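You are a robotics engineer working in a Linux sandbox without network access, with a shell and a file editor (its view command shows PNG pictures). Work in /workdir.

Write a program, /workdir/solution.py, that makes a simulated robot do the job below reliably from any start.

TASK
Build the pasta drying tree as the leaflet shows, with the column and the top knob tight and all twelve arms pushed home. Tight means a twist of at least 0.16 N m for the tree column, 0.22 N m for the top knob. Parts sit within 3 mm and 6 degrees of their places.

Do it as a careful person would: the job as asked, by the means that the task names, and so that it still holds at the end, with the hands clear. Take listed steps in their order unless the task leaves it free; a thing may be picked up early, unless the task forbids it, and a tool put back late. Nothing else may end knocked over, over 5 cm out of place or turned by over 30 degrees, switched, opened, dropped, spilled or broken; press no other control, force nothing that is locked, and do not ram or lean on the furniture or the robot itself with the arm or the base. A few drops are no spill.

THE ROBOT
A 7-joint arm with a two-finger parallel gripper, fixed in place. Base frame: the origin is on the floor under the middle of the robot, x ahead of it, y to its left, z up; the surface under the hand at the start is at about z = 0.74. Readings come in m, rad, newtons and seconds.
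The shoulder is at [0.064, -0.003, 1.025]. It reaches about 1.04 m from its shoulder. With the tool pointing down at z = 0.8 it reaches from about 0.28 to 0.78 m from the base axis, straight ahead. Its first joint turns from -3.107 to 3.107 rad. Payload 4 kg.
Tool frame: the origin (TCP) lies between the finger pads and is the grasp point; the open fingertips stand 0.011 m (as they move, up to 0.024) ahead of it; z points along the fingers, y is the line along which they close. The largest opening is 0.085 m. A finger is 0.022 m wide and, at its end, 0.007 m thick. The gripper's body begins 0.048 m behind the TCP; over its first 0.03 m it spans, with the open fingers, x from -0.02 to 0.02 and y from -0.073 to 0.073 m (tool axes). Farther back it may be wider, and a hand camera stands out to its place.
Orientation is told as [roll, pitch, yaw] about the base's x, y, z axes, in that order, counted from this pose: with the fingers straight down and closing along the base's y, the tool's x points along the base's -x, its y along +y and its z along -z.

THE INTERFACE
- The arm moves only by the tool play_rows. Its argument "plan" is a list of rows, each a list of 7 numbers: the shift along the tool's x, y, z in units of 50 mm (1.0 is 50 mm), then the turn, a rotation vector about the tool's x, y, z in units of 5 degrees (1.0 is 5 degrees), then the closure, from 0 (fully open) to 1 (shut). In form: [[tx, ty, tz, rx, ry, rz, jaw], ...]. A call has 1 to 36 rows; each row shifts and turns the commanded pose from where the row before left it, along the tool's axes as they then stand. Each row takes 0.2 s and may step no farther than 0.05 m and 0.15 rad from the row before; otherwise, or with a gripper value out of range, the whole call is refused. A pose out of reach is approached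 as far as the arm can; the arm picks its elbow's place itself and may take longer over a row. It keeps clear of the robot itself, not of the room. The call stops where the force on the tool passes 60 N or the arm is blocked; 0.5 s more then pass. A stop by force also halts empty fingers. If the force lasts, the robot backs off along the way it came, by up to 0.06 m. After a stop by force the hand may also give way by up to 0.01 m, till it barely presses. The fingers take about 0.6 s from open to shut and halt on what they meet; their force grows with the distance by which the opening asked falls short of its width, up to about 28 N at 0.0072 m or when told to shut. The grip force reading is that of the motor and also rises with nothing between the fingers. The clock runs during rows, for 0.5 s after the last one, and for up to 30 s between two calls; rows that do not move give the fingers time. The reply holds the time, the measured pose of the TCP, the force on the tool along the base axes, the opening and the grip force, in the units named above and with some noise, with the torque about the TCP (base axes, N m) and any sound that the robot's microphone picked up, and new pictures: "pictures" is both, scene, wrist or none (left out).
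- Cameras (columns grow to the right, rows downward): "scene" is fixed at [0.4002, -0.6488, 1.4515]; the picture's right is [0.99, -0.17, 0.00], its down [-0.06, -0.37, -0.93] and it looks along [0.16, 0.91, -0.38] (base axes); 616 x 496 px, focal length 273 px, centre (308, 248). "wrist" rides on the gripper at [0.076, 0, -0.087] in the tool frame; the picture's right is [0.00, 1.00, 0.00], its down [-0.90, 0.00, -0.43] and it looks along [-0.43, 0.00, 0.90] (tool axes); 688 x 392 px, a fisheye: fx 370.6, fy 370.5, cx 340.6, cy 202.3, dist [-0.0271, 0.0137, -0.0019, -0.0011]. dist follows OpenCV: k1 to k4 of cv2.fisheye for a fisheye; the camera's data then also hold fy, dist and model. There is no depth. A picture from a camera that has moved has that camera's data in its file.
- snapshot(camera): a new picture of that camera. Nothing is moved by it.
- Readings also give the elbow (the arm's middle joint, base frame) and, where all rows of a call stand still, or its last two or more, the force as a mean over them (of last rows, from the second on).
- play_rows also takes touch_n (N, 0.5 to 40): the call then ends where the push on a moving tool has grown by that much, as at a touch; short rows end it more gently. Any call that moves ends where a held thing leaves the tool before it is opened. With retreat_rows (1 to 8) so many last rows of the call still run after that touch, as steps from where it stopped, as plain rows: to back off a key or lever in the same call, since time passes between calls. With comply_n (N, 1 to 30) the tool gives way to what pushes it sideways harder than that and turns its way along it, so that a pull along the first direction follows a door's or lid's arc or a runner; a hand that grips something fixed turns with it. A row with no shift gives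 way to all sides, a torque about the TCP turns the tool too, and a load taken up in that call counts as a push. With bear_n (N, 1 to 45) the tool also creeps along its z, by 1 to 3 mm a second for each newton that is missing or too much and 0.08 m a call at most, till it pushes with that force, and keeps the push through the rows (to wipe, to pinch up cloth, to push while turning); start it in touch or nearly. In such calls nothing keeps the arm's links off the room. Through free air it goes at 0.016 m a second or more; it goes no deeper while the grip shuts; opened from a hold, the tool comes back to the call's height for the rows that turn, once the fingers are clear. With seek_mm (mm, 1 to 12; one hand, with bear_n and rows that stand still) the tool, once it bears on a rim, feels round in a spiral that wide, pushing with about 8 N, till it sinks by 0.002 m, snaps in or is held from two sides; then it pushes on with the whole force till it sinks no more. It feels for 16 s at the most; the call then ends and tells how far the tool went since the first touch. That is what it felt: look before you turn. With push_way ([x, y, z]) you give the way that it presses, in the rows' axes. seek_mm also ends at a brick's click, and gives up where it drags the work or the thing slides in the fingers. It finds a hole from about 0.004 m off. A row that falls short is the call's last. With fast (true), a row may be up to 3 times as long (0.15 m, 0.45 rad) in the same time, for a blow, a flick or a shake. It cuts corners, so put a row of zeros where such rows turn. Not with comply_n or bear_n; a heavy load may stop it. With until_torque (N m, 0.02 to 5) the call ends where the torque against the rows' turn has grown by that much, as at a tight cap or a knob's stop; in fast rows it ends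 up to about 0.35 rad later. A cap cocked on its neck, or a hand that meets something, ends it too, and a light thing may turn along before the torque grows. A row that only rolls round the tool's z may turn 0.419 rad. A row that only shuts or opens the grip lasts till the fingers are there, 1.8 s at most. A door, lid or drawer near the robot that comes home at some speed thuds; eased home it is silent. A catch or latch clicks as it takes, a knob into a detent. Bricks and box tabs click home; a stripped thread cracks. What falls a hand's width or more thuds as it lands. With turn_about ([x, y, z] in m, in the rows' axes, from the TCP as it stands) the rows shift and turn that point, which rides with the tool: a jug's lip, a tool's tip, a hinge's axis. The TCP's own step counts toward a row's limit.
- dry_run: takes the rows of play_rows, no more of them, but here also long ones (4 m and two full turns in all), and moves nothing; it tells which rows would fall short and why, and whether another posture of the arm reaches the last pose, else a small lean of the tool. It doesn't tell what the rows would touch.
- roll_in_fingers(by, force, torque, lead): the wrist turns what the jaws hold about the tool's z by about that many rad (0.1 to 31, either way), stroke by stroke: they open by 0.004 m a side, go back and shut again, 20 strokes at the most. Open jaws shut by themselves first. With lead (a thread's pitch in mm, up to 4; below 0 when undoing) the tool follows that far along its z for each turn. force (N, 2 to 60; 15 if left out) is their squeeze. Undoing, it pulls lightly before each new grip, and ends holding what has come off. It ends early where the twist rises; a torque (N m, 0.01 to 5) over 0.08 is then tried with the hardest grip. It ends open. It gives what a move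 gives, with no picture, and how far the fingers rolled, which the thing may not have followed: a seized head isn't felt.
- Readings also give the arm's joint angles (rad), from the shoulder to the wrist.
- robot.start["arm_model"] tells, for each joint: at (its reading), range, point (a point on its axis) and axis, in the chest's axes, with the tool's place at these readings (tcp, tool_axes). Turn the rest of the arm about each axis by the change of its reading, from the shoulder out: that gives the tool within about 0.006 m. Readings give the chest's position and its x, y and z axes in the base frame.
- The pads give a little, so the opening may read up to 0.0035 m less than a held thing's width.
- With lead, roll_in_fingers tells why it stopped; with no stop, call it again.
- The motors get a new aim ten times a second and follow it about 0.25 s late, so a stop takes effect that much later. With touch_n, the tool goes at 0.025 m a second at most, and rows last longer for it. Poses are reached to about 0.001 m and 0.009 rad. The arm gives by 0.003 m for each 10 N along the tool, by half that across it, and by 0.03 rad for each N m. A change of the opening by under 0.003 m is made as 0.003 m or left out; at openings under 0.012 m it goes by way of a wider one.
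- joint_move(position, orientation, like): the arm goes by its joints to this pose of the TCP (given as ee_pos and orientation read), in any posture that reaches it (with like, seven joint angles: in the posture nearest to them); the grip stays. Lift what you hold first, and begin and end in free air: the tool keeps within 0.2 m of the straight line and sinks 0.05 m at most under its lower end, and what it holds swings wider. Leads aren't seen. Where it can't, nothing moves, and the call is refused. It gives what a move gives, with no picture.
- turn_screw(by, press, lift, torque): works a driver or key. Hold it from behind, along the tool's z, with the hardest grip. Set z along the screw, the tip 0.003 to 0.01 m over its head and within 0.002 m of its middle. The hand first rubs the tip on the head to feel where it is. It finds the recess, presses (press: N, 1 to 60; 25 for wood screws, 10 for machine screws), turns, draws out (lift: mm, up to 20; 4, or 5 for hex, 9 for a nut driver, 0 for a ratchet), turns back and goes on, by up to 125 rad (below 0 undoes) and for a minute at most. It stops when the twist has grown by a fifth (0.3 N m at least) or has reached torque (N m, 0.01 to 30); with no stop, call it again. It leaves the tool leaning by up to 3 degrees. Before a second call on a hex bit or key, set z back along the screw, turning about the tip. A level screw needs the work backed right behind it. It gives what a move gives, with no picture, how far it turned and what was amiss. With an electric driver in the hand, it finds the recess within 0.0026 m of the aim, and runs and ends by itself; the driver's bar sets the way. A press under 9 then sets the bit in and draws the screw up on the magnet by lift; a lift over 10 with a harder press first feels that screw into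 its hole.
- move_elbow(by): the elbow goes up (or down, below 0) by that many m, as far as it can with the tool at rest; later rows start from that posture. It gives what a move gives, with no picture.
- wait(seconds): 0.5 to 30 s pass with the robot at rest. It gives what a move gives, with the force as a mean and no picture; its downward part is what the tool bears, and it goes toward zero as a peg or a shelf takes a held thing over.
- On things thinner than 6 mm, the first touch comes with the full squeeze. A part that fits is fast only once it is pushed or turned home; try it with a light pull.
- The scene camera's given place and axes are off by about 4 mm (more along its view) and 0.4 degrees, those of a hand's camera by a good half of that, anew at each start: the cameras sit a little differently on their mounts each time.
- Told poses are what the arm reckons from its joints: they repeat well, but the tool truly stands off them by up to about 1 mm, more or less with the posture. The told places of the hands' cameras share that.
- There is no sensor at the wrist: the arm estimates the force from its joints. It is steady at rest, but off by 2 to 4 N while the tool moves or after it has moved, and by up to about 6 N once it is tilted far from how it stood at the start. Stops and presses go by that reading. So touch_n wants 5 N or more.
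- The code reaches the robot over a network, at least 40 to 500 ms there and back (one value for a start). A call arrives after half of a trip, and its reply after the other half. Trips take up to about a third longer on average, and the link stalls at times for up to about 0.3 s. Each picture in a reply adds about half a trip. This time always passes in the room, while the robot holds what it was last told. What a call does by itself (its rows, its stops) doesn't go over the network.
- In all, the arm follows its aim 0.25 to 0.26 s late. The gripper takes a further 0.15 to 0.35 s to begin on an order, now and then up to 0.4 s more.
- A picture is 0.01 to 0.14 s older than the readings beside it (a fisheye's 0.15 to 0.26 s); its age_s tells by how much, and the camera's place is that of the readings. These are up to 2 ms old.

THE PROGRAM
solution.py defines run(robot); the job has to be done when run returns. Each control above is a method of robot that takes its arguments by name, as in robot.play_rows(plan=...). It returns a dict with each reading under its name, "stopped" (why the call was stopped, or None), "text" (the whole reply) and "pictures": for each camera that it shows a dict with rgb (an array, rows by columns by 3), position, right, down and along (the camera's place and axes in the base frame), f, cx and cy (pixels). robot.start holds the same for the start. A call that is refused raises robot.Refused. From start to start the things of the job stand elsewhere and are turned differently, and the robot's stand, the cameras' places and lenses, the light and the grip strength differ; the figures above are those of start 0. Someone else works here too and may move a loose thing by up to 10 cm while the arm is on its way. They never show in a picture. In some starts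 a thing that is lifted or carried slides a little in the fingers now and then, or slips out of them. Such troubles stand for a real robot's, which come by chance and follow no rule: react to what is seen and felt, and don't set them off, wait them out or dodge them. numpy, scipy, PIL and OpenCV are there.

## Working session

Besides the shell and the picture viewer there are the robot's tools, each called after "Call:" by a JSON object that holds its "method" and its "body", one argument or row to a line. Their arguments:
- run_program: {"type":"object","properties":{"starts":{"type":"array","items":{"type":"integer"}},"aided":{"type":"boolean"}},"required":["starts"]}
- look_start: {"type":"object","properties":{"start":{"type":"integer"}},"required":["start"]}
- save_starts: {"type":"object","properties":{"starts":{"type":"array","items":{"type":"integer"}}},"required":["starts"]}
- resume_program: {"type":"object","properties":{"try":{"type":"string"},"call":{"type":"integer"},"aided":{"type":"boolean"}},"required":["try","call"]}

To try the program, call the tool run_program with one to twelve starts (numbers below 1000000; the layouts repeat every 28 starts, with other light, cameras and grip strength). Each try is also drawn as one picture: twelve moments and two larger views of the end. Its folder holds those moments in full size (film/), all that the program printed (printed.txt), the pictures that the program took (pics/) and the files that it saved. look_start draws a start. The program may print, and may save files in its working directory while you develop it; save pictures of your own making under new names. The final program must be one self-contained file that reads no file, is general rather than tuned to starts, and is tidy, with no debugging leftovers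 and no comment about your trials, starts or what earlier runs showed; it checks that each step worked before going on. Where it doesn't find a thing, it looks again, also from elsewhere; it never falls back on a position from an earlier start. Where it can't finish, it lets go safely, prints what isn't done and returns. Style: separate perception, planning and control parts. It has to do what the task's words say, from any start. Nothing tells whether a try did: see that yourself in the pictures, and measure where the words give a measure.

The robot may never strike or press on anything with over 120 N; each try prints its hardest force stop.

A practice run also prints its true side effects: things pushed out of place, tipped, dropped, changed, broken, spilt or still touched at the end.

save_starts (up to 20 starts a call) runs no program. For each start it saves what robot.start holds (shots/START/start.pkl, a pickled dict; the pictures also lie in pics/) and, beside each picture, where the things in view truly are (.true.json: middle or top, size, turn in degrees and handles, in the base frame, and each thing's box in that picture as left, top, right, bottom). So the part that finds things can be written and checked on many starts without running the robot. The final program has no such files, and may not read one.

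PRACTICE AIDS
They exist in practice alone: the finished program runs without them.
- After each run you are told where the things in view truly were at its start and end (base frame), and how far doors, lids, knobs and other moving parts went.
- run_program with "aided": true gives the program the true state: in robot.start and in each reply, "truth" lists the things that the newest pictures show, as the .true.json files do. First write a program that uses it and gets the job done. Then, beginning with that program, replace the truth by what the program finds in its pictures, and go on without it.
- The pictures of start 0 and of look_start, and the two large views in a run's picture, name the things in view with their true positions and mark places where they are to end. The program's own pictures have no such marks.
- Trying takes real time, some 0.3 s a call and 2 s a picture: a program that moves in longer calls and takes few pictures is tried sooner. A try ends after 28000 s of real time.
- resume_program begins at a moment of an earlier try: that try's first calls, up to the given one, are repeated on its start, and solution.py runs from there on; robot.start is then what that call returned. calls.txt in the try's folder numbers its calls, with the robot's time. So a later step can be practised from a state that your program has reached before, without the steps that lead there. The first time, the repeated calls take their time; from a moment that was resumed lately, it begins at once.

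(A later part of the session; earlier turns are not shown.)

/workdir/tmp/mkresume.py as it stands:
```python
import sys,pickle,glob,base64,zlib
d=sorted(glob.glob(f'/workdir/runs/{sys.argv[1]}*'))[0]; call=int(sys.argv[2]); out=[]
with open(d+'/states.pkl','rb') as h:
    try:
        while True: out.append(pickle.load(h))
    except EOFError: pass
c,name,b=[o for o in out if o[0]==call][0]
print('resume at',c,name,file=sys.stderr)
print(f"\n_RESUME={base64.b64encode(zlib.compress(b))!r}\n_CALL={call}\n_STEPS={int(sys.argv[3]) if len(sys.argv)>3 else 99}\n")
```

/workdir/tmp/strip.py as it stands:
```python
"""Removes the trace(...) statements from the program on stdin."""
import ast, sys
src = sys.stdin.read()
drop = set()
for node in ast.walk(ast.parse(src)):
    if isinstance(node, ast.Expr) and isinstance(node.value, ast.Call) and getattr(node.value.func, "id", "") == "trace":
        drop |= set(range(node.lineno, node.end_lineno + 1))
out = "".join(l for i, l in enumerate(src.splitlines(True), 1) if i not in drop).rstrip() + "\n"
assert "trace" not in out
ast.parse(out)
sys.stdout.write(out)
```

View /workdir/runs/066_start40/film.png

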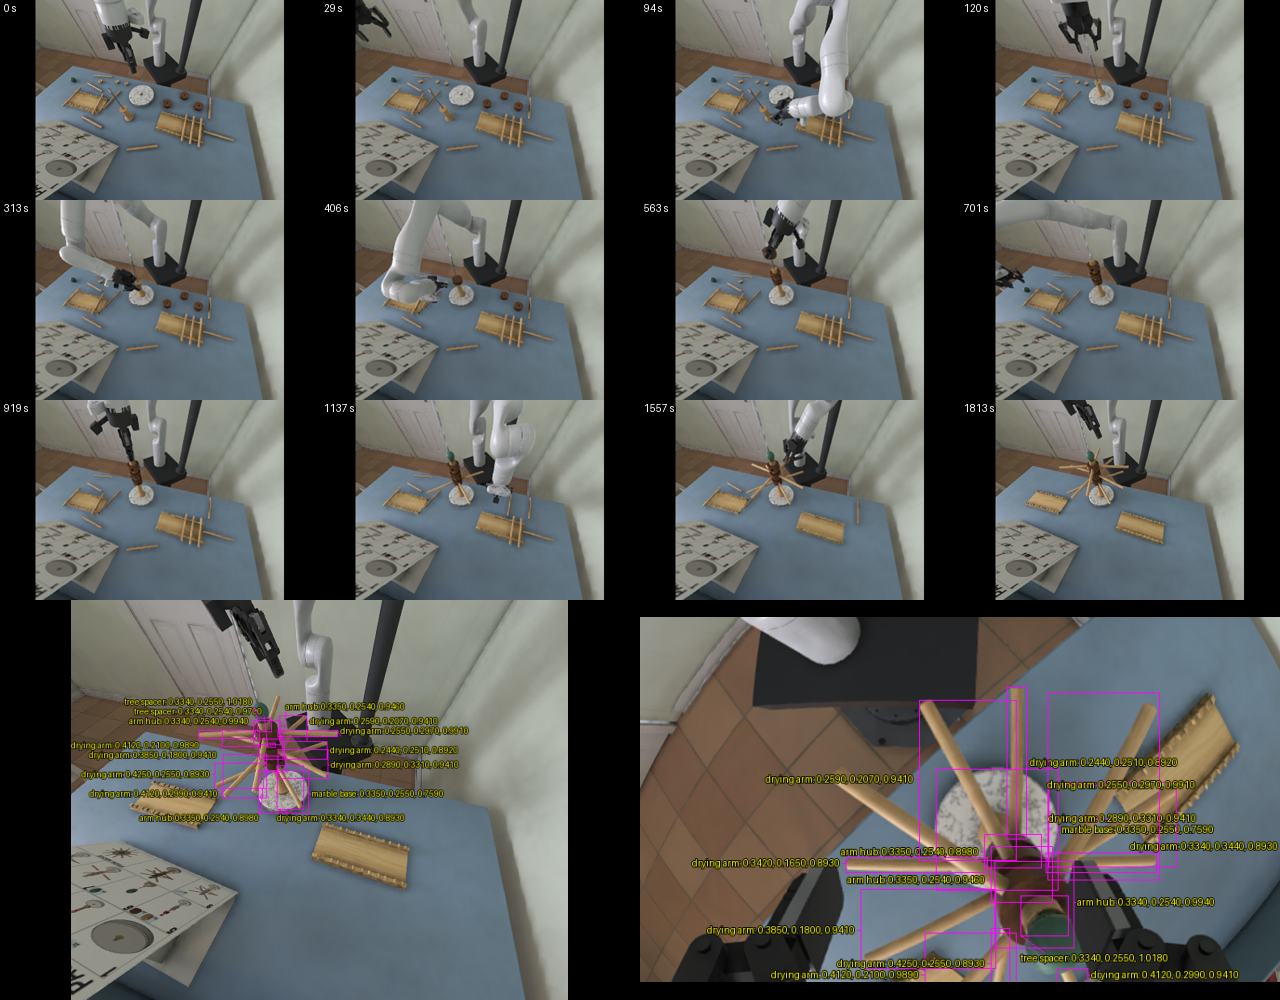

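Call:
{"method": "run_program", "body": {
  "starts": [41,36,37,39,59,501]
}}

```text
start 41: the program ran to its end; ended at 1381 s after 539 calls; force stops 0; side effects: none; picture: runs/068_start41/film.png
truly, at the start (base frame, m): marble base middle [0.375, 0.314, 0.759], turned 41.0 degrees; arm hub middle [0.124, 0.429, 0.754], turned -143.0 degrees; tree spacer middle [0.217, 0.346, 0.75], turned -58.0 degrees; drying arm middle [0.087, 0.816, 0.749], turned -95.0 degrees; drying arm middle [0.13, 0.699, 0.762], turned 48.0 degrees; drying arm middle [0.162, 0.67, 0.762], turned 48.0 degrees; drying arm middle [-0.043, 0.684, 0.746], turned -43.0 degrees; arm hub middle [0.412, 0.537, 0.754], turned 74.0 degrees; tree spacer middle [0.266, 0.227, 0.75], turned -99.0 degrees; drying arm middle [0.226, 0.613, 0.762], turned 48.0 degrees; drying arm middle [0.319, 0.594, 0.746], turned -118.0 degrees; drying arm middle [0.445, 0.108, 0.746], turned -43.0 degrees; drying arm middle [0.571, 0.185, 0.762], turned 48.0 degrees; arm hub middle [0.253, 0.457, 0.754], turned 37.0 degrees; tree spacer middle [0.317, 0.187, 0.75], turned 73.0 degrees; drying arm middle [0.456, 0.395, 0.746], turned -43.0 degrees
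truly, at the end (base frame, m): marble base middle [0.376, 0.313, 0.759], turned 40.0 degrees; arm hub middle [0.376, 0.313, 0.994], turned -110.0 degrees; tree spacer middle [0.376, 0.312, 1.018], turned -72.0 degrees; drying arm middle [0.347, 0.228, 0.989], turned -109.0 degrees; drying arm middle [0.293, 0.345, 0.989], turned -22.0 degrees; drying arm middle [0.317, 0.38, 0.941], turned -49.0 degrees; drying arm middle [0.431, 0.243, 0.943], turned -52.0 degrees; arm hub middle [0.375, 0.312, 0.946], turned -140.0 degrees; drying arm middle [0.308, 0.254, 0.941], turned 40.0 degrees; drying arm middle [0.408, 0.396, 0.989], turned -111.0 degrees; drying arm middle [0.464, 0.326, 0.895], turned 8.0 degrees; drying arm middle [0.36, 0.401, 0.893], turned 100.0 degrees; arm hub middle [0.376, 0.313, 0.898], turned -171.0 degrees; drying arm middle [0.387, 0.225, 0.893], turned -83.0 degrees; drying arm middle [0.288, 0.297, 0.894], turned -169.0 degrees; drying arm middle [0.46, 0.282, 0.989], turned -20.0 degrees
The tree is built.

start 36: the program ran to its end; ended at 1535 s after 634 calls; force stops 0; side effects: none; picture: runs/068_start36/film.png
truly, at the start (base frame, m): marble base middle [0.465, -0.126, 0.759], turned 15.0 degrees; arm hub middle [0.401, 0.072, 0.754], turned -91.0 degrees; tree spacer middle [0.358, -0.408, 0.75], turned 129.0 degrees; drying arm middle [0.419, 0.328, 0.746], turned -118.0 degrees; drying arm middle [0.436, 0.429, 0.746], turned -1.0 degrees; drying arm middle [0.633, 0.136, 0.746], turned -94.0 degrees; drying arm middle [0.515, 0.213, 0.762], turned 0.0 degrees; arm hub middle [0.316, 0.255, 0.754], turned -56.0 degrees; tree spacer middle [0.358, -0.471, 0.75], turned 42.0 degrees; drying arm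 middle [0.673, -0.05, 0.746], turned 126.0 degrees; drying arm middle [0.515, 0.128, 0.762], turned 0.0 degrees; drying arm middle [0.509, -0.334, 0.762], turned -4.0 degrees; drying arm middle [0.506, -0.377, 0.762], turned -4.0 degrees; arm hub middle [0.348, 0.169, 0.754], turned 95.0 degrees; tree spacer middle [0.323, -0.101, 0.75], turned 68.0 degrees; drying arm middle [0.503, -0.421, 0.762], turned -4.0 degrees
truly, at the end (base frame, m): marble base middle [0.464, -0.127, 0.759], turned 13.0 degrees; arm hub middle [0.464, -0.127, 0.946], turned 153.0 degrees; drying arm middle [0.553, -0.127, 0.991], turned -180.0 degrees; drying arm middle [0.47, -0.217, 0.991], turned -86.0 degrees; drying arm middle [0.426, -0.209, 0.941], turned -114.0 degrees; drying arm middle [0.542, -0.172, 0.941], turned -30.0 degrees; arm hub middle [0.464, -0.128, 0.994], turned -87.0 degrees; tree spacer middle [0.464, -0.127, 1.018], turned 149.0 degrees; drying arm middle [0.514, -0.202, 0.895], turned 125.0 degrees; drying arm middle [0.504, -0.047, 0.941], turned 63.0 degrees; drying arm middle [0.538, -0.078, 0.894], turned 34.0 degrees; drying arm middle [0.413, -0.055, 0.893], turned 125.0 degrees; arm hub middle [0.464, -0.128, 0.898], turned 33.0 degrees; drying arm middle [0.388, -0.176, 0.893], turned -148.0 degrees; drying arm middle [0.46, -0.039, 0.991], turned -88.0 degrees; drying arm middle [0.384, -0.086, 0.941], turned -27.0 degrees
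Trouble while fitting the bottom hub: the hub has shifted in the fingers.
Trouble while fitting arm 4 of the bottom hub: the arm has left the fingers.
Trouble while fitting arm 3 of the top hub: the arm does not go into its hole.
The tree is built.

start 37: the program ran to its end; ended at 1800 s after 759 calls; force stops 0; side effects: none; picture: runs/068_start37/film.png
truly, at the start (base frame, m): marble base middle [0.477, 0.426, 0.759], turned 120.0 degrees; arm hub middle [0.145, 0.325, 0.754], turned -18.0 degrees; tree spacer middle [0.482, 0.029, 0.75], turned -76.0 degrees; drying arm middle [-0.05, 0.671, 0.746], turned -50.0 degrees; drying arm middle [0.205, 0.611, 0.762], turned -139.0 degrees; drying arm middle [0.149, 0.676, 0.762], turned 41.0 degrees; drying arm middle [0.249, 0.471, 0.746], turned -109.0 degrees; arm hub middle [0.026, 0.53, 0.754], turned -53.0 degrees; tree spacer middle [0.37, 0.134, 0.75], turned 63.0 degrees; drying arm middle [-0.093, 0.605, 0.746], turned 165.0 degrees; drying arm middle [0.355, 0.626, 0.746], turned 131.0 degrees; drying arm middle [0.578, 0.327, 0.761], turned -130.0 degrees; drying arm middle [0.674, 0.048, 0.746], turned -125.0 degrees; arm hub middle [0.068, 0.41, 0.754], turned -133.0 degrees; tree spacer middle [0.482, 0.155, 0.75], turned -66.0 degrees; drying arm middle [0.319, 0.278, 0.746], turned 95.0 degrees
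truly, at the end (base frame, m): marble base middle [0.478, 0.425, 0.759], turned 121.0 degrees; arm hub middle [0.478, 0.425, 0.898], turned 151.0 degrees; tree spacer middle [0.478, 0.426, 1.018], turned 11.0 degrees; drying arm middle [0.528, 0.349, 0.991], turned -57.0 degrees; drying arm middle [0.48, 0.335, 0.941], turned 91.0 degrees; drying arm middle [0.402, 0.379, 0.989], turned 32.0 degrees; drying arm middle [0.556, 0.381, 0.894], turned 150.0 degrees; arm hub middle [0.478, 0.425, 0.946], turned -89.0 degrees; drying arm middle [0.433, 0.503, 0.989], turned 120.0 degrees; drying arm middle [0.522, 0.503, 0.893], turned -119.0 degrees; drying arm middle [0.435, 0.347, 0.893], turned -119.0 degrees; drying arm middle [0.476, 0.514, 0.941], turned -88.0 degrees; arm hub middle [0.478, 0.426, 0.994], turned 120.0 degrees; drying arm middle [0.4, 0.469, 0.893], turned 150.0 degrees; drying arm middle [0.567, 0.43, 0.941], turned 4.0 degrees; drying arm middle [0.389, 0.419, 0.941], turned -175.0 degrees
Trouble while fitting the bottom spacer: the spacer has left the fingers.
Trouble while fitting arm 1 of the bottom hub: the arm has left the fingers.
Trouble while fitting arm 4 of the middle hub: the arm does not go into its hole.
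The tree is built.

start 39: the program ran to its end; ended at 2003 s after 731 calls; force stops 0; side effects: none; picture: runs/068_start39/film.png
truly, at the start (base frame, m): marble base middle [0.378, 0.407, 0.759], turned -45.0 degrees; arm hub middle [0.029, 0.598, 0.754], turned -159.0 degrees; tree spacer middle [0.583, 0.042, 0.75], turned -69.0 degrees; drying arm middle [0.105, 0.74, 0.762], turned 45.0 degrees; drying arm middle [0.135, 0.71, 0.762], turned 45.0 degrees; drying arm middle [0.166, 0.68, 0.762], turned 45.0 degrees; drying arm middle [0.197, 0.648, 0.762], turned 45.0 degrees; arm hub middle [0.187, 0.492, 0.754], turned 97.0 degrees; tree spacer middle [0.334, 0.222, 0.75], turned 97.0 degrees; drying arm middle [0.11, 0.834, 0.746], turned -139.0 degrees; drying arm middle [0.443, 0.652, 0.746], turned -66.0 degrees; drying arm middle [0.569, 0.295, 0.762], turned 49.0 degrees; drying arm middle [0.571, 0.409, 0.746], turned -118.0 degrees; arm hub middle [0.29, 0.28, 0.754], turned -141.0 degrees; tree spacer middle [0.43, 0.286, 0.75], turned 36.0 degrees; drying arm middle [0.519, 0.164, 0.746], turned 139.0 degrees
truly, at the end (base frame, m): marble base middle [0.378, 0.407, 0.759], turned -45.0 degrees; arm hub middle [0.379, 0.406, 0.994], turned -170.0 degrees; tree spacer middle [0.379, 0.406, 1.018], turned -22.0 degrees; drying arm middle [0.408, 0.49, 0.943], turned -110.0 degrees; drying arm middle [0.463, 0.378, 0.941], turned 161.0 degrees; drying arm middle [0.292, 0.43, 0.941], turned -15.0 degrees; drying arm middle [0.446, 0.465, 0.894], turned -139.0 degrees; arm hub middle [0.378, 0.406, 0.946], turned -108.0 degrees; drying arm middle [0.291, 0.392, 0.989], turned -171.0 degrees; drying arm middle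 [0.467, 0.421, 0.991], turned 9.0 degrees; drying arm middle [0.317, 0.472, 0.893], turned 133.0 degrees; drying arm middle [0.439, 0.341, 0.893], turned -46.0 degrees; arm hub middle [0.378, 0.406, 0.898], turned -139.0 degrees; drying arm middle [0.31, 0.349, 0.894], turned 40.0 degrees; drying arm middle [0.35, 0.321, 0.941], turned 72.0 degrees; drying arm middle [0.365, 0.494, 0.989], turned -81.0 degrees
Trouble while fitting the bottom hub: the fingers closed to 0 mm and not on the hub.
Trouble while fitting arm 3 of the middle hub: the arm has left the fingers.
Trouble while fitting arm 3 of the top hub: the arm does not go into its hole.
Trouble while fitting arm 4 of the top hub: the fingers closed to 0 mm and not on the arm.
Trouble while fitting arm 4 of the top hub: the fingers closed to 0 mm and not on the arm.
The tree is built.

start 59: the program ran to its end; ended at 1552 s after 580 calls; force stops 0; side effects: none; picture: runs/068_start59/film.png
truly, at the start (base frame, m): marble base middle [0.424, 0.325, 0.759], turned -38.0 degrees; arm hub middle [0.162, 0.475, 0.754], turned -94.0 degrees; tree spacer middle [0.403, 0.138, 0.75], turned -64.0 degrees; drying arm middle [0.235, 0.648, 0.762], turned 46.0 degrees; drying arm middle [0.266, 0.618, 0.762], turned 46.0 degrees; drying arm middle [0.17, 0.711, 0.746], turned -3.0 degrees; drying arm middle [0.328, 0.557, 0.762], turned 46.0 degrees; arm hub middle [0.095, 0.604, 0.754], turned 33.0 degrees; tree spacer middle [0.604, -0.071, 0.75], turned -112.0 degrees; drying arm middle [0.199, 0.404, 0.746], turned -136.0 degrees; drying arm middle [0.389, 0.498, 0.762], turned 46.0 degrees; drying arm middle [0.521, 0.009, 0.746], turned 124.0 degrees; drying arm middle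 [0.735, 0.21, 0.762], turned -117.0 degrees; arm hub middle [0.546, 0.241, 0.754], turned -125.0 degrees; tree spacer middle [0.628, 0.289, 0.75], turned -159.0 degrees; drying arm middle [0.77, 0.145, 0.762], turned 56.0 degrees
truly, at the end (base frame, m): marble base middle [0.424, 0.325, 0.759], turned -38.0 degrees; arm hub middle [0.424, 0.325, 0.946], turned 63.0 degrees; drying arm middle [0.467, 0.404, 0.941], turned -119.0 degrees; drying arm middle [0.343, 0.362, 0.941], turned -24.0 degrees; drying arm middle [0.424, 0.414, 0.989], turned -90.0 degrees; drying arm middle [0.379, 0.402, 0.894], turned 120.0 degrees; arm hub middle [0.424, 0.325, 0.994], turned 1.0 degrees; tree spacer middle [0.424, 0.325, 1.018], turned -52.0 degrees; drying arm middle [0.47, 0.248, 0.893], turned 120.0 degrees; drying arm middle [0.498, 0.375, 0.893], turned 34.0 degrees; drying arm middle [0.349, 0.277, 0.893], turned 32.0 degrees; drying arm middle [0.386, 0.244, 0.941], turned -115.0 degrees; arm hub middle [0.424, 0.325, 0.898], turned -147.0 degrees; drying arm middle [0.43, 0.235, 0.989], turned 95.0 degrees; drying arm middle [0.506, 0.289, 0.941], turned -23.0 degrees; drying arm middle [0.513, 0.327, 0.991], turned -179.0 degrees
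Trouble while fitting arm 3 of the top hub: the arm has shifted in the fingers.
The tree is built.

start 501: the program ran to its end; ended at 1816 s after 672 calls; force stops 0; side effects: none; picture: runs/068_start501/film.png
truly, at the start (base frame, m): marble base middle [0.264, 0.373, 0.759], turned 27.0 degrees; arm hub middle [0.185, 0.845, 0.754], turned 106.0 degrees; tree spacer middle [0.49, 0.091, 0.75], turned -137.0 degrees; drying arm middle [-0.005, 0.722, 0.746], turned 20.0 degrees; drying arm middle [0.152, 0.718, 0.762], turned 45.0 degrees; drying arm middle [0.383, 0.656, 0.746], turned -135.0 degrees; drying arm middle [0.116, 0.585, 0.746], turned 147.0 degrees; arm hub middle [0.045, 0.504, 0.754], turned -154.0 degrees; tree spacer middle [0.388, 0.177, 0.75], turned -21.0 degrees; drying arm middle [0.44, 0.595, 0.746], turned 33.0 degrees; drying arm middle [0.53, 0.491, 0.746], turned -47.0 degrees; drying arm middle [0.51, 0.343, 0.746], turned 32.0 degrees; drying arm middle [0.608, 0.367, 0.76], turned -134.0 degrees; arm hub middle [-0.018, 0.563, 0.754], turned -131.0 degrees; tree spacer middle [0.348, 0.131, 0.75], turned 84.0 degrees; drying arm middle [0.633, 0.245, 0.762], turned 44.0 degrees
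truly, at the end (base frame, m): marble base middle [0.264, 0.373, 0.759], turned 26.0 degrees; arm hub middle [0.265, 0.372, 0.994], turned 81.0 degrees; tree spacer middle [0.264, 0.372, 1.018], turned -90.0 degrees; drying arm middle [0.214, 0.299, 0.941], turned 56.0 degrees; drying arm middle [0.176, 0.386, 0.989], turned -9.0 degrees; drying arm middle [0.298, 0.289, 0.894], turned -68.0 degrees; drying arm middle [0.23, 0.454, 0.894], turned 113.0 degrees; arm hub middle [0.265, 0.372, 0.898], turned -69.0 degrees; drying arm middle [0.179, 0.344, 0.893], turned 18.0 degrees; drying arm middle [0.347, 0.407, 0.893], turned -156.0 degrees; drying arm middle [0.279, 0.46, 0.989], turned 81.0 degrees; drying arm middle [0.254, 0.283, 0.989], turned -96.0 degrees; arm hub middle [0.265, 0.373, 0.946], turned 52.0 degrees; drying arm middle [0.196, 0.43, 0.941], turned 139.0 degrees; drying arm middle [0.34, 0.321, 0.94], turned -34.0 degrees; drying arm middle [0.352, 0.354, 0.989], turned 168.0 degrees
Trouble while fitting arm 1 of the bottom hub: the arm has shifted in the fingers.
Trouble while fitting arm 4 of the bottom hub: the arm does not go into its hole.
Trouble while fitting arm 4 of the bottom hub: the arm has shifted in the fingers.
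Trouble while fitting arm 3 of the middle hub: the fingers closed to 0 mm and not on the arm.
The tree is built.
```

```bash
cd /workdir; for s in 41 36 37 39 59 501; do echo == $s; grep -E "TROUBLE|!|shove|opens late|tighten|rolled 1.00|fac(ed|ing)" runs/068_start$s/trace.txt | grep -v "roll_in_fingers stopped" | sed -e 's/the torque grew by the amount asked; the commanded pose is now the measured one/MET/' | cut -c1-150; done; grep -c "does not go into its hole" runs/0[5-6]*/trace.txt | grep -v ":0"
```

```text
== 41
[5 16s c0]    facing [ 213.1    3.5  237.   137.4   -2.4  178.9 -291.3] [ 364.5  -39.6 1204.6]
[6 34s c0]    faced [-140.    19.4 -154.3  132.5   19.9  180.8  303.9] [ 364.1  -39.9 1204.2]
[69 360s c47] tighten 0.22 stopped in row 6: MET [0.22, 0.1, 0.01] [0.9 0.2 0.7] 26.80
[73 367s c47] tighten 0.34 stopped in row 10: MET [0.13, 0.12, -0.08] [ 0.8 -0.1  1.2] 26.60
[77 378s c47] tighten 0.87 None [-0.08, -0.01, 0.35] [2.3 3.6 0.6] 14.70
[222 863s c70] rolled 1.00 0.40 0.02 the twist at the wrist rose to the torque asked for [0.3756 0.3135 1.0612]
== 36
[60 304s c53] tighten 0.82 stopped in row 22: MET [-0.09, 0.14, -0.11] [1.8 0.8 1.2] 34.20
[64 311s c53] tighten 0.00 stopped in row 2: MET [-0.42, 0.21, -0.04] [ 2.3 -1.   4.4] 33.60
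[68 315s c53] tighten 0.03 stopped in row 3: MET [-0.4, 0.21, 0.12] [3.  0.1 4.8] 33.40
[72 325s c53] tighten 0.86 None [0.02, 0.41, 0.85] [ 4.9 -1.4  1.3] 31.30
[89 372s c65] TROUBLE the hub has shifted in the fingers
[256 910s c89] rolled 1.00 0.40 0.04 the twist at the wrist rose to the torque asked for [ 0.4648 -0.1268  1.0608]
[342 1055s c103]    ! play_rows stopped in row 6: the held thing left the tool
[342 1055s c103] TROUBLE the arm has left the fingers
[590 1461s c133] TROUBLE the arm does not go into its hole
== 37
[57 323s c41] tighten 0.87 None [0.27, 0.24, 0.25] [ 2.5  2.4 -1.8] 24.70
[61 330s c41] tighten 0.18 stopped in row 6: MET [0.15, 0.26, -0.23] [ 2.  -0.4 -1.4] 24.00
[65 335s c41] tighten 0.16 stopped in row 5: MET [0.18, 0.37, -0.36] [-1.1 -1.7 -1.4] 25.60
[69 347s c41] tighten 0.86 None [0.01, 0.11, 0.02] [-1.4 -0.4  0.3] 19.00
[100 417s c51]    ! play_rows heard: thud | stopped in row 7: the held thing left the tool
[100 417s c51] TROUBLE the spacer has left the fingers
[275 966s c82] rolled 1.00 0.40 0.52 the twist at the wrist rose to the torque asked for [0.478  0.425  1.0621]
[289 991s c86]    ! play_rows stopped in row 5: the held thing left the tool
[289 991s c86] TROUBLE the arm has left the fingers
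[557 1454s c119] TROUBLE the arm does not go into its hole
== 39
[61 321s c52] tighten 0.37 stopped in row 11: MET [-0.27, 0.02, -0.09] [ 0.4  2.9 -0.7] 30.00
[65 330s c52] tighten 0.35 stopped in row 10: MET [-0.14, 0.22, -0.16] [-0.1  2.2 -0.9] 28.40
[69 337s c52] tighten 0.09 stopped in row 3: MET [-0.24, 0.03, -0.08] [-2.   2.4  0. ] 28.80
[73 349s c52] tighten 0.86 None [-0.34, 0.24, 0.37] [1.  3.8 0.8] 17.80
[88 383s c60] TROUBLE the fingers closed to 0 mm and not on the hub
[260 996s c101] rolled 1.00 0.40 0.04 the twist at the wrist rose to the torque asked for [0.3784 0.4055 1.0594]
[414 1320s c122]    ! play_rows stopped in row 5: the held thing left the tool
[414 1320s c122] TROUBLE the arm has left the fingers
[588 1695s c147] TROUBLE the arm does not go into its hole
[644 1806s c150] TROUBLE the fingers closed to 0 mm and not on the arm
[673 1876s c163] TROUBLE the fingers closed to 0 mm and not on the arm
== 59
[64 391s c54] tighten 0.39 stopped in row 11: MET [0.04, 0.23, 0.02] [2.5 1.5 0.4] 38.90
[68 397s c54] tighten 0.17 stopped in row 6: MET [0.06, 0.16, 0.12] [1.2 1.2 1.5] 38.90
[72 402s c54] tighten 0.05 stopped in row 3: MET [0.05, 0.32, -0.21] [ 1.2  2.2 -0.8] 37.40
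[76 409s c54] tighten 0.28 stopped in row 8: MET [-0.23, 0.21, 0.1] [1.9 1.9 0.8] 21.30
[238 944s c77] rolled 1.00 0.40 0.04 the twist at the wrist rose to the torque asked for [0.4244 0.3248 1.0633]
[248 965s c80] shove [884.  -10.7 746. ] [876.6 -67.7 767.9] [-27.4  12.2   0. ] -0.31 [-0.8  0.4 -0.5  0.4  0.9  0.   0.4 -0.2 -0.9]
[256 984s c83] shoved [-0.2  0.   0.3] [ 0.5 -0.2  1.2]
[519 1454s c131] TROUBLE the arm has shifted in the fingers
== 501
[63 338s c41] tighten 0.14 stopped in row 4: MET [-0.08, -0.17, -0.17] [0.  2.6 2. ] 35.70
[67 344s c41] tighten 0.09 stopped in row 3: MET [-0.21, -0.16, -0.27] [0.2 2.8 1.2] 36.20
[71 352s c41] tighten 0.40 stopped in row 12: MET [-0.23, -0.14, -0.14] [0.3 4.2 0.5] 32.70
[235 935s c65] rolled 1.00 0.40 0.02 the twist at the wrist rose to the torque asked for [0.262  0.3727 1.0605]
[251 971s c69] TROUBLE the arm has shifted in the fingers
[377 1210s c78] TROUBLE the arm does not go into its hole
[380 1215s c78] TROUBLE the arm has shifted in the fingers
[480 1422s c97] TROUBLE the fingers closed to 0 mm and not on the arm
runs/053_start19/trace.txt:1
runs/059_start26/trace.txt:2
runs/066_start40/trace.txt:1
runs/068_start36/trace.txt:1
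runs/068_start37/trace.txt:1
runs/068_start39/trace.txt:1
runs/068_start501/trace.txt:1
```

```bash
cd /workdir; for d in 066_start40 068_start36; do echo == $d; n=$(grep -n "does not go into its hole" runs/$d/trace.txt | head -1 | cut -d: -f1); m=$(head -$n runs/$d/trace.txt | grep -n "pick arm" | tail -1 | cut -d: -f1); sed -n "$m,$((n+22))p" runs/$d/trace.txt | grep -v "press 25.00" | sed -e 's/^\[\([0-9]*\) [0-9]*s c[0-9]*\]/\1/' | cut -c1-110; done
```

```text
== 066_start40
326 pick arm 1.55 lean 1.37 [21.7  0.  84.9]
330 refit arm 1.00 [-3.6  1.8  0. ] [0.0862 0.4727 0.746 ]
330    anew 1.55 26.00 lean 1.37 [21.7  0.  84.9]
335    sitting 0 [100.   97.4 100. ] [-0.4  0.1  0.9]
335 held arm 0.55 0.98 foot [1.  0.1 0.3] tip 0.21 11.70
337    sitting 0 [100.   97.8 100. ] [ 0.4  0.  -1. ]
337 held arm 0.49 0.99 foot [-1.1  0.  -0.1] tip -0.22 11.70
337    sighted tree 0.90 [1.3 1.  0.5]
337    hole 0.52 0.95 2.00 2.00
339 probe [0. 0. 0.]
340    press 14.00 at 15.01 F [4.1 0.  0.5]
342 probe [ 0.   0.  -1.8]
343    press 14.00 at 13.38 F [ 2.3 -1.4  0.8]
344    press 8.50 at 8.88 F [ 3.7 -0.3 -0.5]
345    press 8.38 at 8.98 F [ 3.8 -0.5 -0.6]
346    press 8.48 at 8.98 F [ 3.7 -0.4 -0.5]
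347    press 8.48 at 8.98 F [ 3.8 -0.4 -0.6]
348    press 8.48 at 8.98 F [ 3.8 -0.4 -0.6]
349    press 8.48 at 8.98 F [ 3.8 -0.4 -0.6]
351 probe [0.  0.  1.8]
352    press 14.00 at 18.22 F [10.2  0.2  0.6]
354 probe [-1.8 -0.1  0. ]
355    press 14.00 at 15.12 F [ 4.9 -1.1 -0.4]
357 probe [1.8 0.1 0. ]
358    press 14.00 at 17.02 F [11.6  0.3 -0.3]
360 probe [-1.8 -0.1 -1.8]
361    press 14.00 at 14.20 F [ 6.  -0.2  0.4]
363 probe [ 1.8  0.1 -1.8]
364    press 14.00 at 15.49 F [7.9 1.2 1.1]
366 probe [-1.8 -0.1  1.8]
367    press 14.00 at 15.10 F [ 3.8 -1.1  0.5]
369 probe [1.8 0.1 1.8]
370    press 14.00 at 16.27 F [6.6 0.2 1.1]
372 probe [ 0.   0.  -3.6]
373    press 14.00 at 18.08 F [10.4 -2.3  0.7]
375 probe [0.  0.  3.6]
376    press 14.00 at 15.41 F [ 3.1 -1.4 -1.6]
378 probe [-1.8 -0.1 -3.6]
379    press 14.00 at 18.09 F [12.2 -0.3  1.3]
381 probe [ 1.8  0.1 -3.6]
382    press 14.00 at 17.99 F [10.1  0.5  1.5]
384    press 35.00 at 34.99 F [-0.5  1.6 -0.5]
384 TROUBLE the arm does not go into its hole
406    sighted tree 0.75 [-0.   1.1 -0. ]
406    sighted tree 0.87 [ 0.4  1.1 -0.7]
406 tree [-0.0553 -0.2896  0.    ] [0.3339 0.2545 0.74  ]
406    yaw -28.04 0.00 64.65
406    yaw -34.89 0.01 84.86
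406    yaw -11.30 0.06 48.36
406 stock a0.97 a0.97 a0.97 a0.96 a0.94 a0.91 a0.90 a0.78
412 pick arm 1.45 lean 1.37 [21.7  0.  84.9]
416 refit arm 0.98 [-1.5 -0.6  0. ] [0.1496 0.6391 0.762 ]
416    anew 1.45 26.00 lean 1.37 [21.7  0.  84.9]
421    sitting 0 [100. 100. 100.] [0.1 0.3 0.1]
421 held arm 0.94 1.00 foot [ 0.1  0.3 -0.1] tip 0.01 11.70
423    sitting 0 [100.   95.2 100. ] [ 0.5  0.1 -1.2]
423 held arm 0.33 0.97 foot [-1.3  0.1 -0.2] tip -0.06 11.70
423    sighted tree 0.90 [0.1 0.5 1.2]
423    hole 0.53 0.94 1.00 2.40
425 probe [0. 0. 0.]
426    press 14.00 at 14.77 F [ 2.6 -0.9 -0.3]
427    press 8.50 at 8.15 F [ 0.8 -0.6 -0.8]
428    press 2.50 at 2.74 F [ 1.2 -1.2  0.1]
429    press -2.50 at -1.26 F [ 3.3 -0.8 -0.9]
== 068_start36
526 pick arm 1.59 lean 1.37 [17.2  0.  84.9]
531 refit arm 0.82 [-1.8 -1.   0.7] [ 0.4944 -0.5514  0.762 ]
531    anew 1.60 26.00 lean 1.37 [17.2  0.  84.9]
536    sitting 0 [100.  100.   35.5] [-0.8 -0.2 -0. ]
536 held arm 0.91 0.61 foot [ 0.1 -0.2  0.7] tip 0.28 12.00
538    sitting 0 [100. 100. 100.] [0.7 0.  0.1]
538 held arm 0.96 1.00 foot [ 0.   0.  -0.7] tip -0.43 12.00
538    sighted tree 0.94 [ 0.2  0.4 -0.3]
538    hole 0.58 0.94 0.00 0.80
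540 probe [0. 0. 0.]
541    press 14.00 at 14.67 F [1.8 0.9 0.3]
542    press 8.50 at 8.18 F [1.5 1.4 0.3]
543    press 2.50 at 3.25 F [ 3.2  2.1 -0.4]
544    press 2.75 at 3.26 F [ 3.2  2.  -0.6]
545    press 2.76 at 3.16 F [ 3.1  2.  -0.6]
547 probe [ 0.  -0.  -1.8]
548    press 14.00 at 14.94 F [5.9 0.3 0.6]
550 probe [0.  0.  1.8]
551    press 14.00 at 15.15 F [ 4.4  0.3 -0.4]
553 probe [-0.1  1.8  0. ]
554    press 14.00 at 15.22 F [ 3.9  1.9 -1. ]
556 probe [ 0.1 -1.8  0. ]
557    press 14.00 at 16.12 F [6.2 1.7 2. ]
559 probe [-0.1  1.8 -1.8]
560    press 14.00 at 16.58 F [ 7.6 -1.9  1.7]
562 probe [ 0.1 -1.8 -1.8]
563    press 14.00 at 16.39 F [8.5 1.9 5.3]
565 probe [-0.1  1.8  1.8]
566    press 14.00 at 15.62 F [4.4 0.7 1.4]
568 probe [ 0.1 -1.8  1.8]
569    press 14.00 at 15.40 F [4.4 0.7 0.3]
571 probe [ 0.  -0.  -3.6]
572    press 14.00 at 16.57 F [9.3 1.2 1. ]
574 probe [0.  0.  3.6]
575    press 14.00 at 13.28 F [ 1.2  0.4 -0.2]
576    press 8.50 at 8.70 F [ 3.3 -1.3 -1.4]
577    press 2.50 at 2.39 F [ 4.9 -1.6 -1.7]
578    press 1.89 at 2.18 F [ 5.6 -1.7 -1.9]
579    press 1.68 at 2.08 F [ 5.4 -1.7 -2. ]
580    press 1.58 at 1.98 F [ 5.2 -1.7 -2.1]
581    press 1.48 at 1.98 F [ 4.9 -1.7 -2. ]
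582    press 1.48 at 1.88 F [ 4.8 -1.7 -2. ]
584 probe [-0.1  1.8 -3.6]
585    press 14.00 at 16.57 F [8.  0.1 1.9]
587 probe [ 0.1 -1.8 -3.6]
588    press 14.00 at 17.20 F [5.7 1.5 0.9]
590    press 35.00 at 34.95 F [-3.   1.7  0.4]
590 TROUBLE the arm does not go into its hole
591    sitting 0 [ 99.1 100. ] [-0.2 -0.4 -0.3]
591 held arm 0.54 0.99 foot [-0.3 -0.4  0.3] tip 0.35 11.50
593    sitting 0 [100.   90.8] [-1.6  0.2  0.6]
593 held arm 0.54 0.85 foot [0.9 0.2 1.5] tip 0.73 11.50
593    sighted tree 0.81 [-0.1  1.5 -1.1]
593    hole 0.56 0.95 0.00 0.40
595 probe [0. 0. 0.]
596    press 14.00 at 13.59 F [ 0.8  1.5 -0.3]
597    press 8.50 at 8.58 F [0.2 2.3 0.4]
598    press 2.50 at 2.53 F [ 0.1  1.2 -1. ]
599    press -2.50 at -0.80 F [4.7 1.8 0.8]
600    press -1.30 at -0.70 F [2.8 2.  0.1]
603    hanging 0.78 -1.21 3.48 0.17
603 STEP fitting arm 4 of the top hub
603 pick arm 1.50 lean 1.37 [17.2  0.  84.9]
607 refit arm 0.99 [ 1.7 -2.3 -3.2] [ 0.4896 -0.6468  0.7488]
607    anew 1.45 26.00 lean 1.37 [21.7  0.  84.9]
612    sitting 0 [ 67.6  74.3 100. ] [-0.1  0.3  0.1]
612 held arm 0.33 0.33 foot [0.1 0.3 0.1] tip 0.08 12.00
614    sitting 0 [ 78.6  90.3 100. ] [-0.2 -1.1  0.1]
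614 held arm 0.33 0.90 foot [ 0.1 -1.1  0.1] tip 0.15 12.00
```

```bash
cd /workdir; ls; wc -l src/*.py; cat build.sh; ls runs | tail -20; free -m
```

```text
build.sh
exp
pics
runs
shots
solution.py
src
start0
tmp
    96 src/00_head.py
   259 src/10_geometry.py
   501 src/20_views.py
   320 src/30_finding.py
   233 src/40_planning.py
   438 src/50_grasps.py
   189 src/60_control.py
   288 src/70_looking.py
   407 src/80_hands.py
   168 src/90_job.py
  2899 total
#!/bin/bash
# usage: build.sh [debug|final|resume RUN CALL [STEPS] [exp.py]|experiment.py]
cd /workdir
case "$1" in
 final) cat src/[0-9]*.py | python3 tmp/strip.py > solution.py;;
 debug|"") cat src/[0-9]*.py exp/trace.py > solution.py;;
 resume) (cat src/[0-9]*.py $5; python3 tmp/mkresume.py $2 $3 $4; cat exp/trace.py) > solution.py;;
 *) cat src/[0-9]*.py "$@" exp/trace.py > solution.py;;
esac
python3 -c "import ast;ast.parse(open('/workdir/solution.py').read())"
(cat src/[0-9]*.py; echo; echo "def trace(*a): print(*[np.round(v,4) if isinstance(v,(float,np.ndarray)) else v for v in a])") > tmp/lib.py
063_start20
064_start19
064_start20
064_start24
064_start34
065_start19
066_start35
066_start36
066_start37
066_start38
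066_start39
066_start40
066_start41
066_start59
068_start36
068_start37
068_start39
068_start41
068_start501
068_start59
               total        used        free      shared  buff/cache   available
Mem:            3984         346        3594          13         278        3638
Swap:              0           0           0
```

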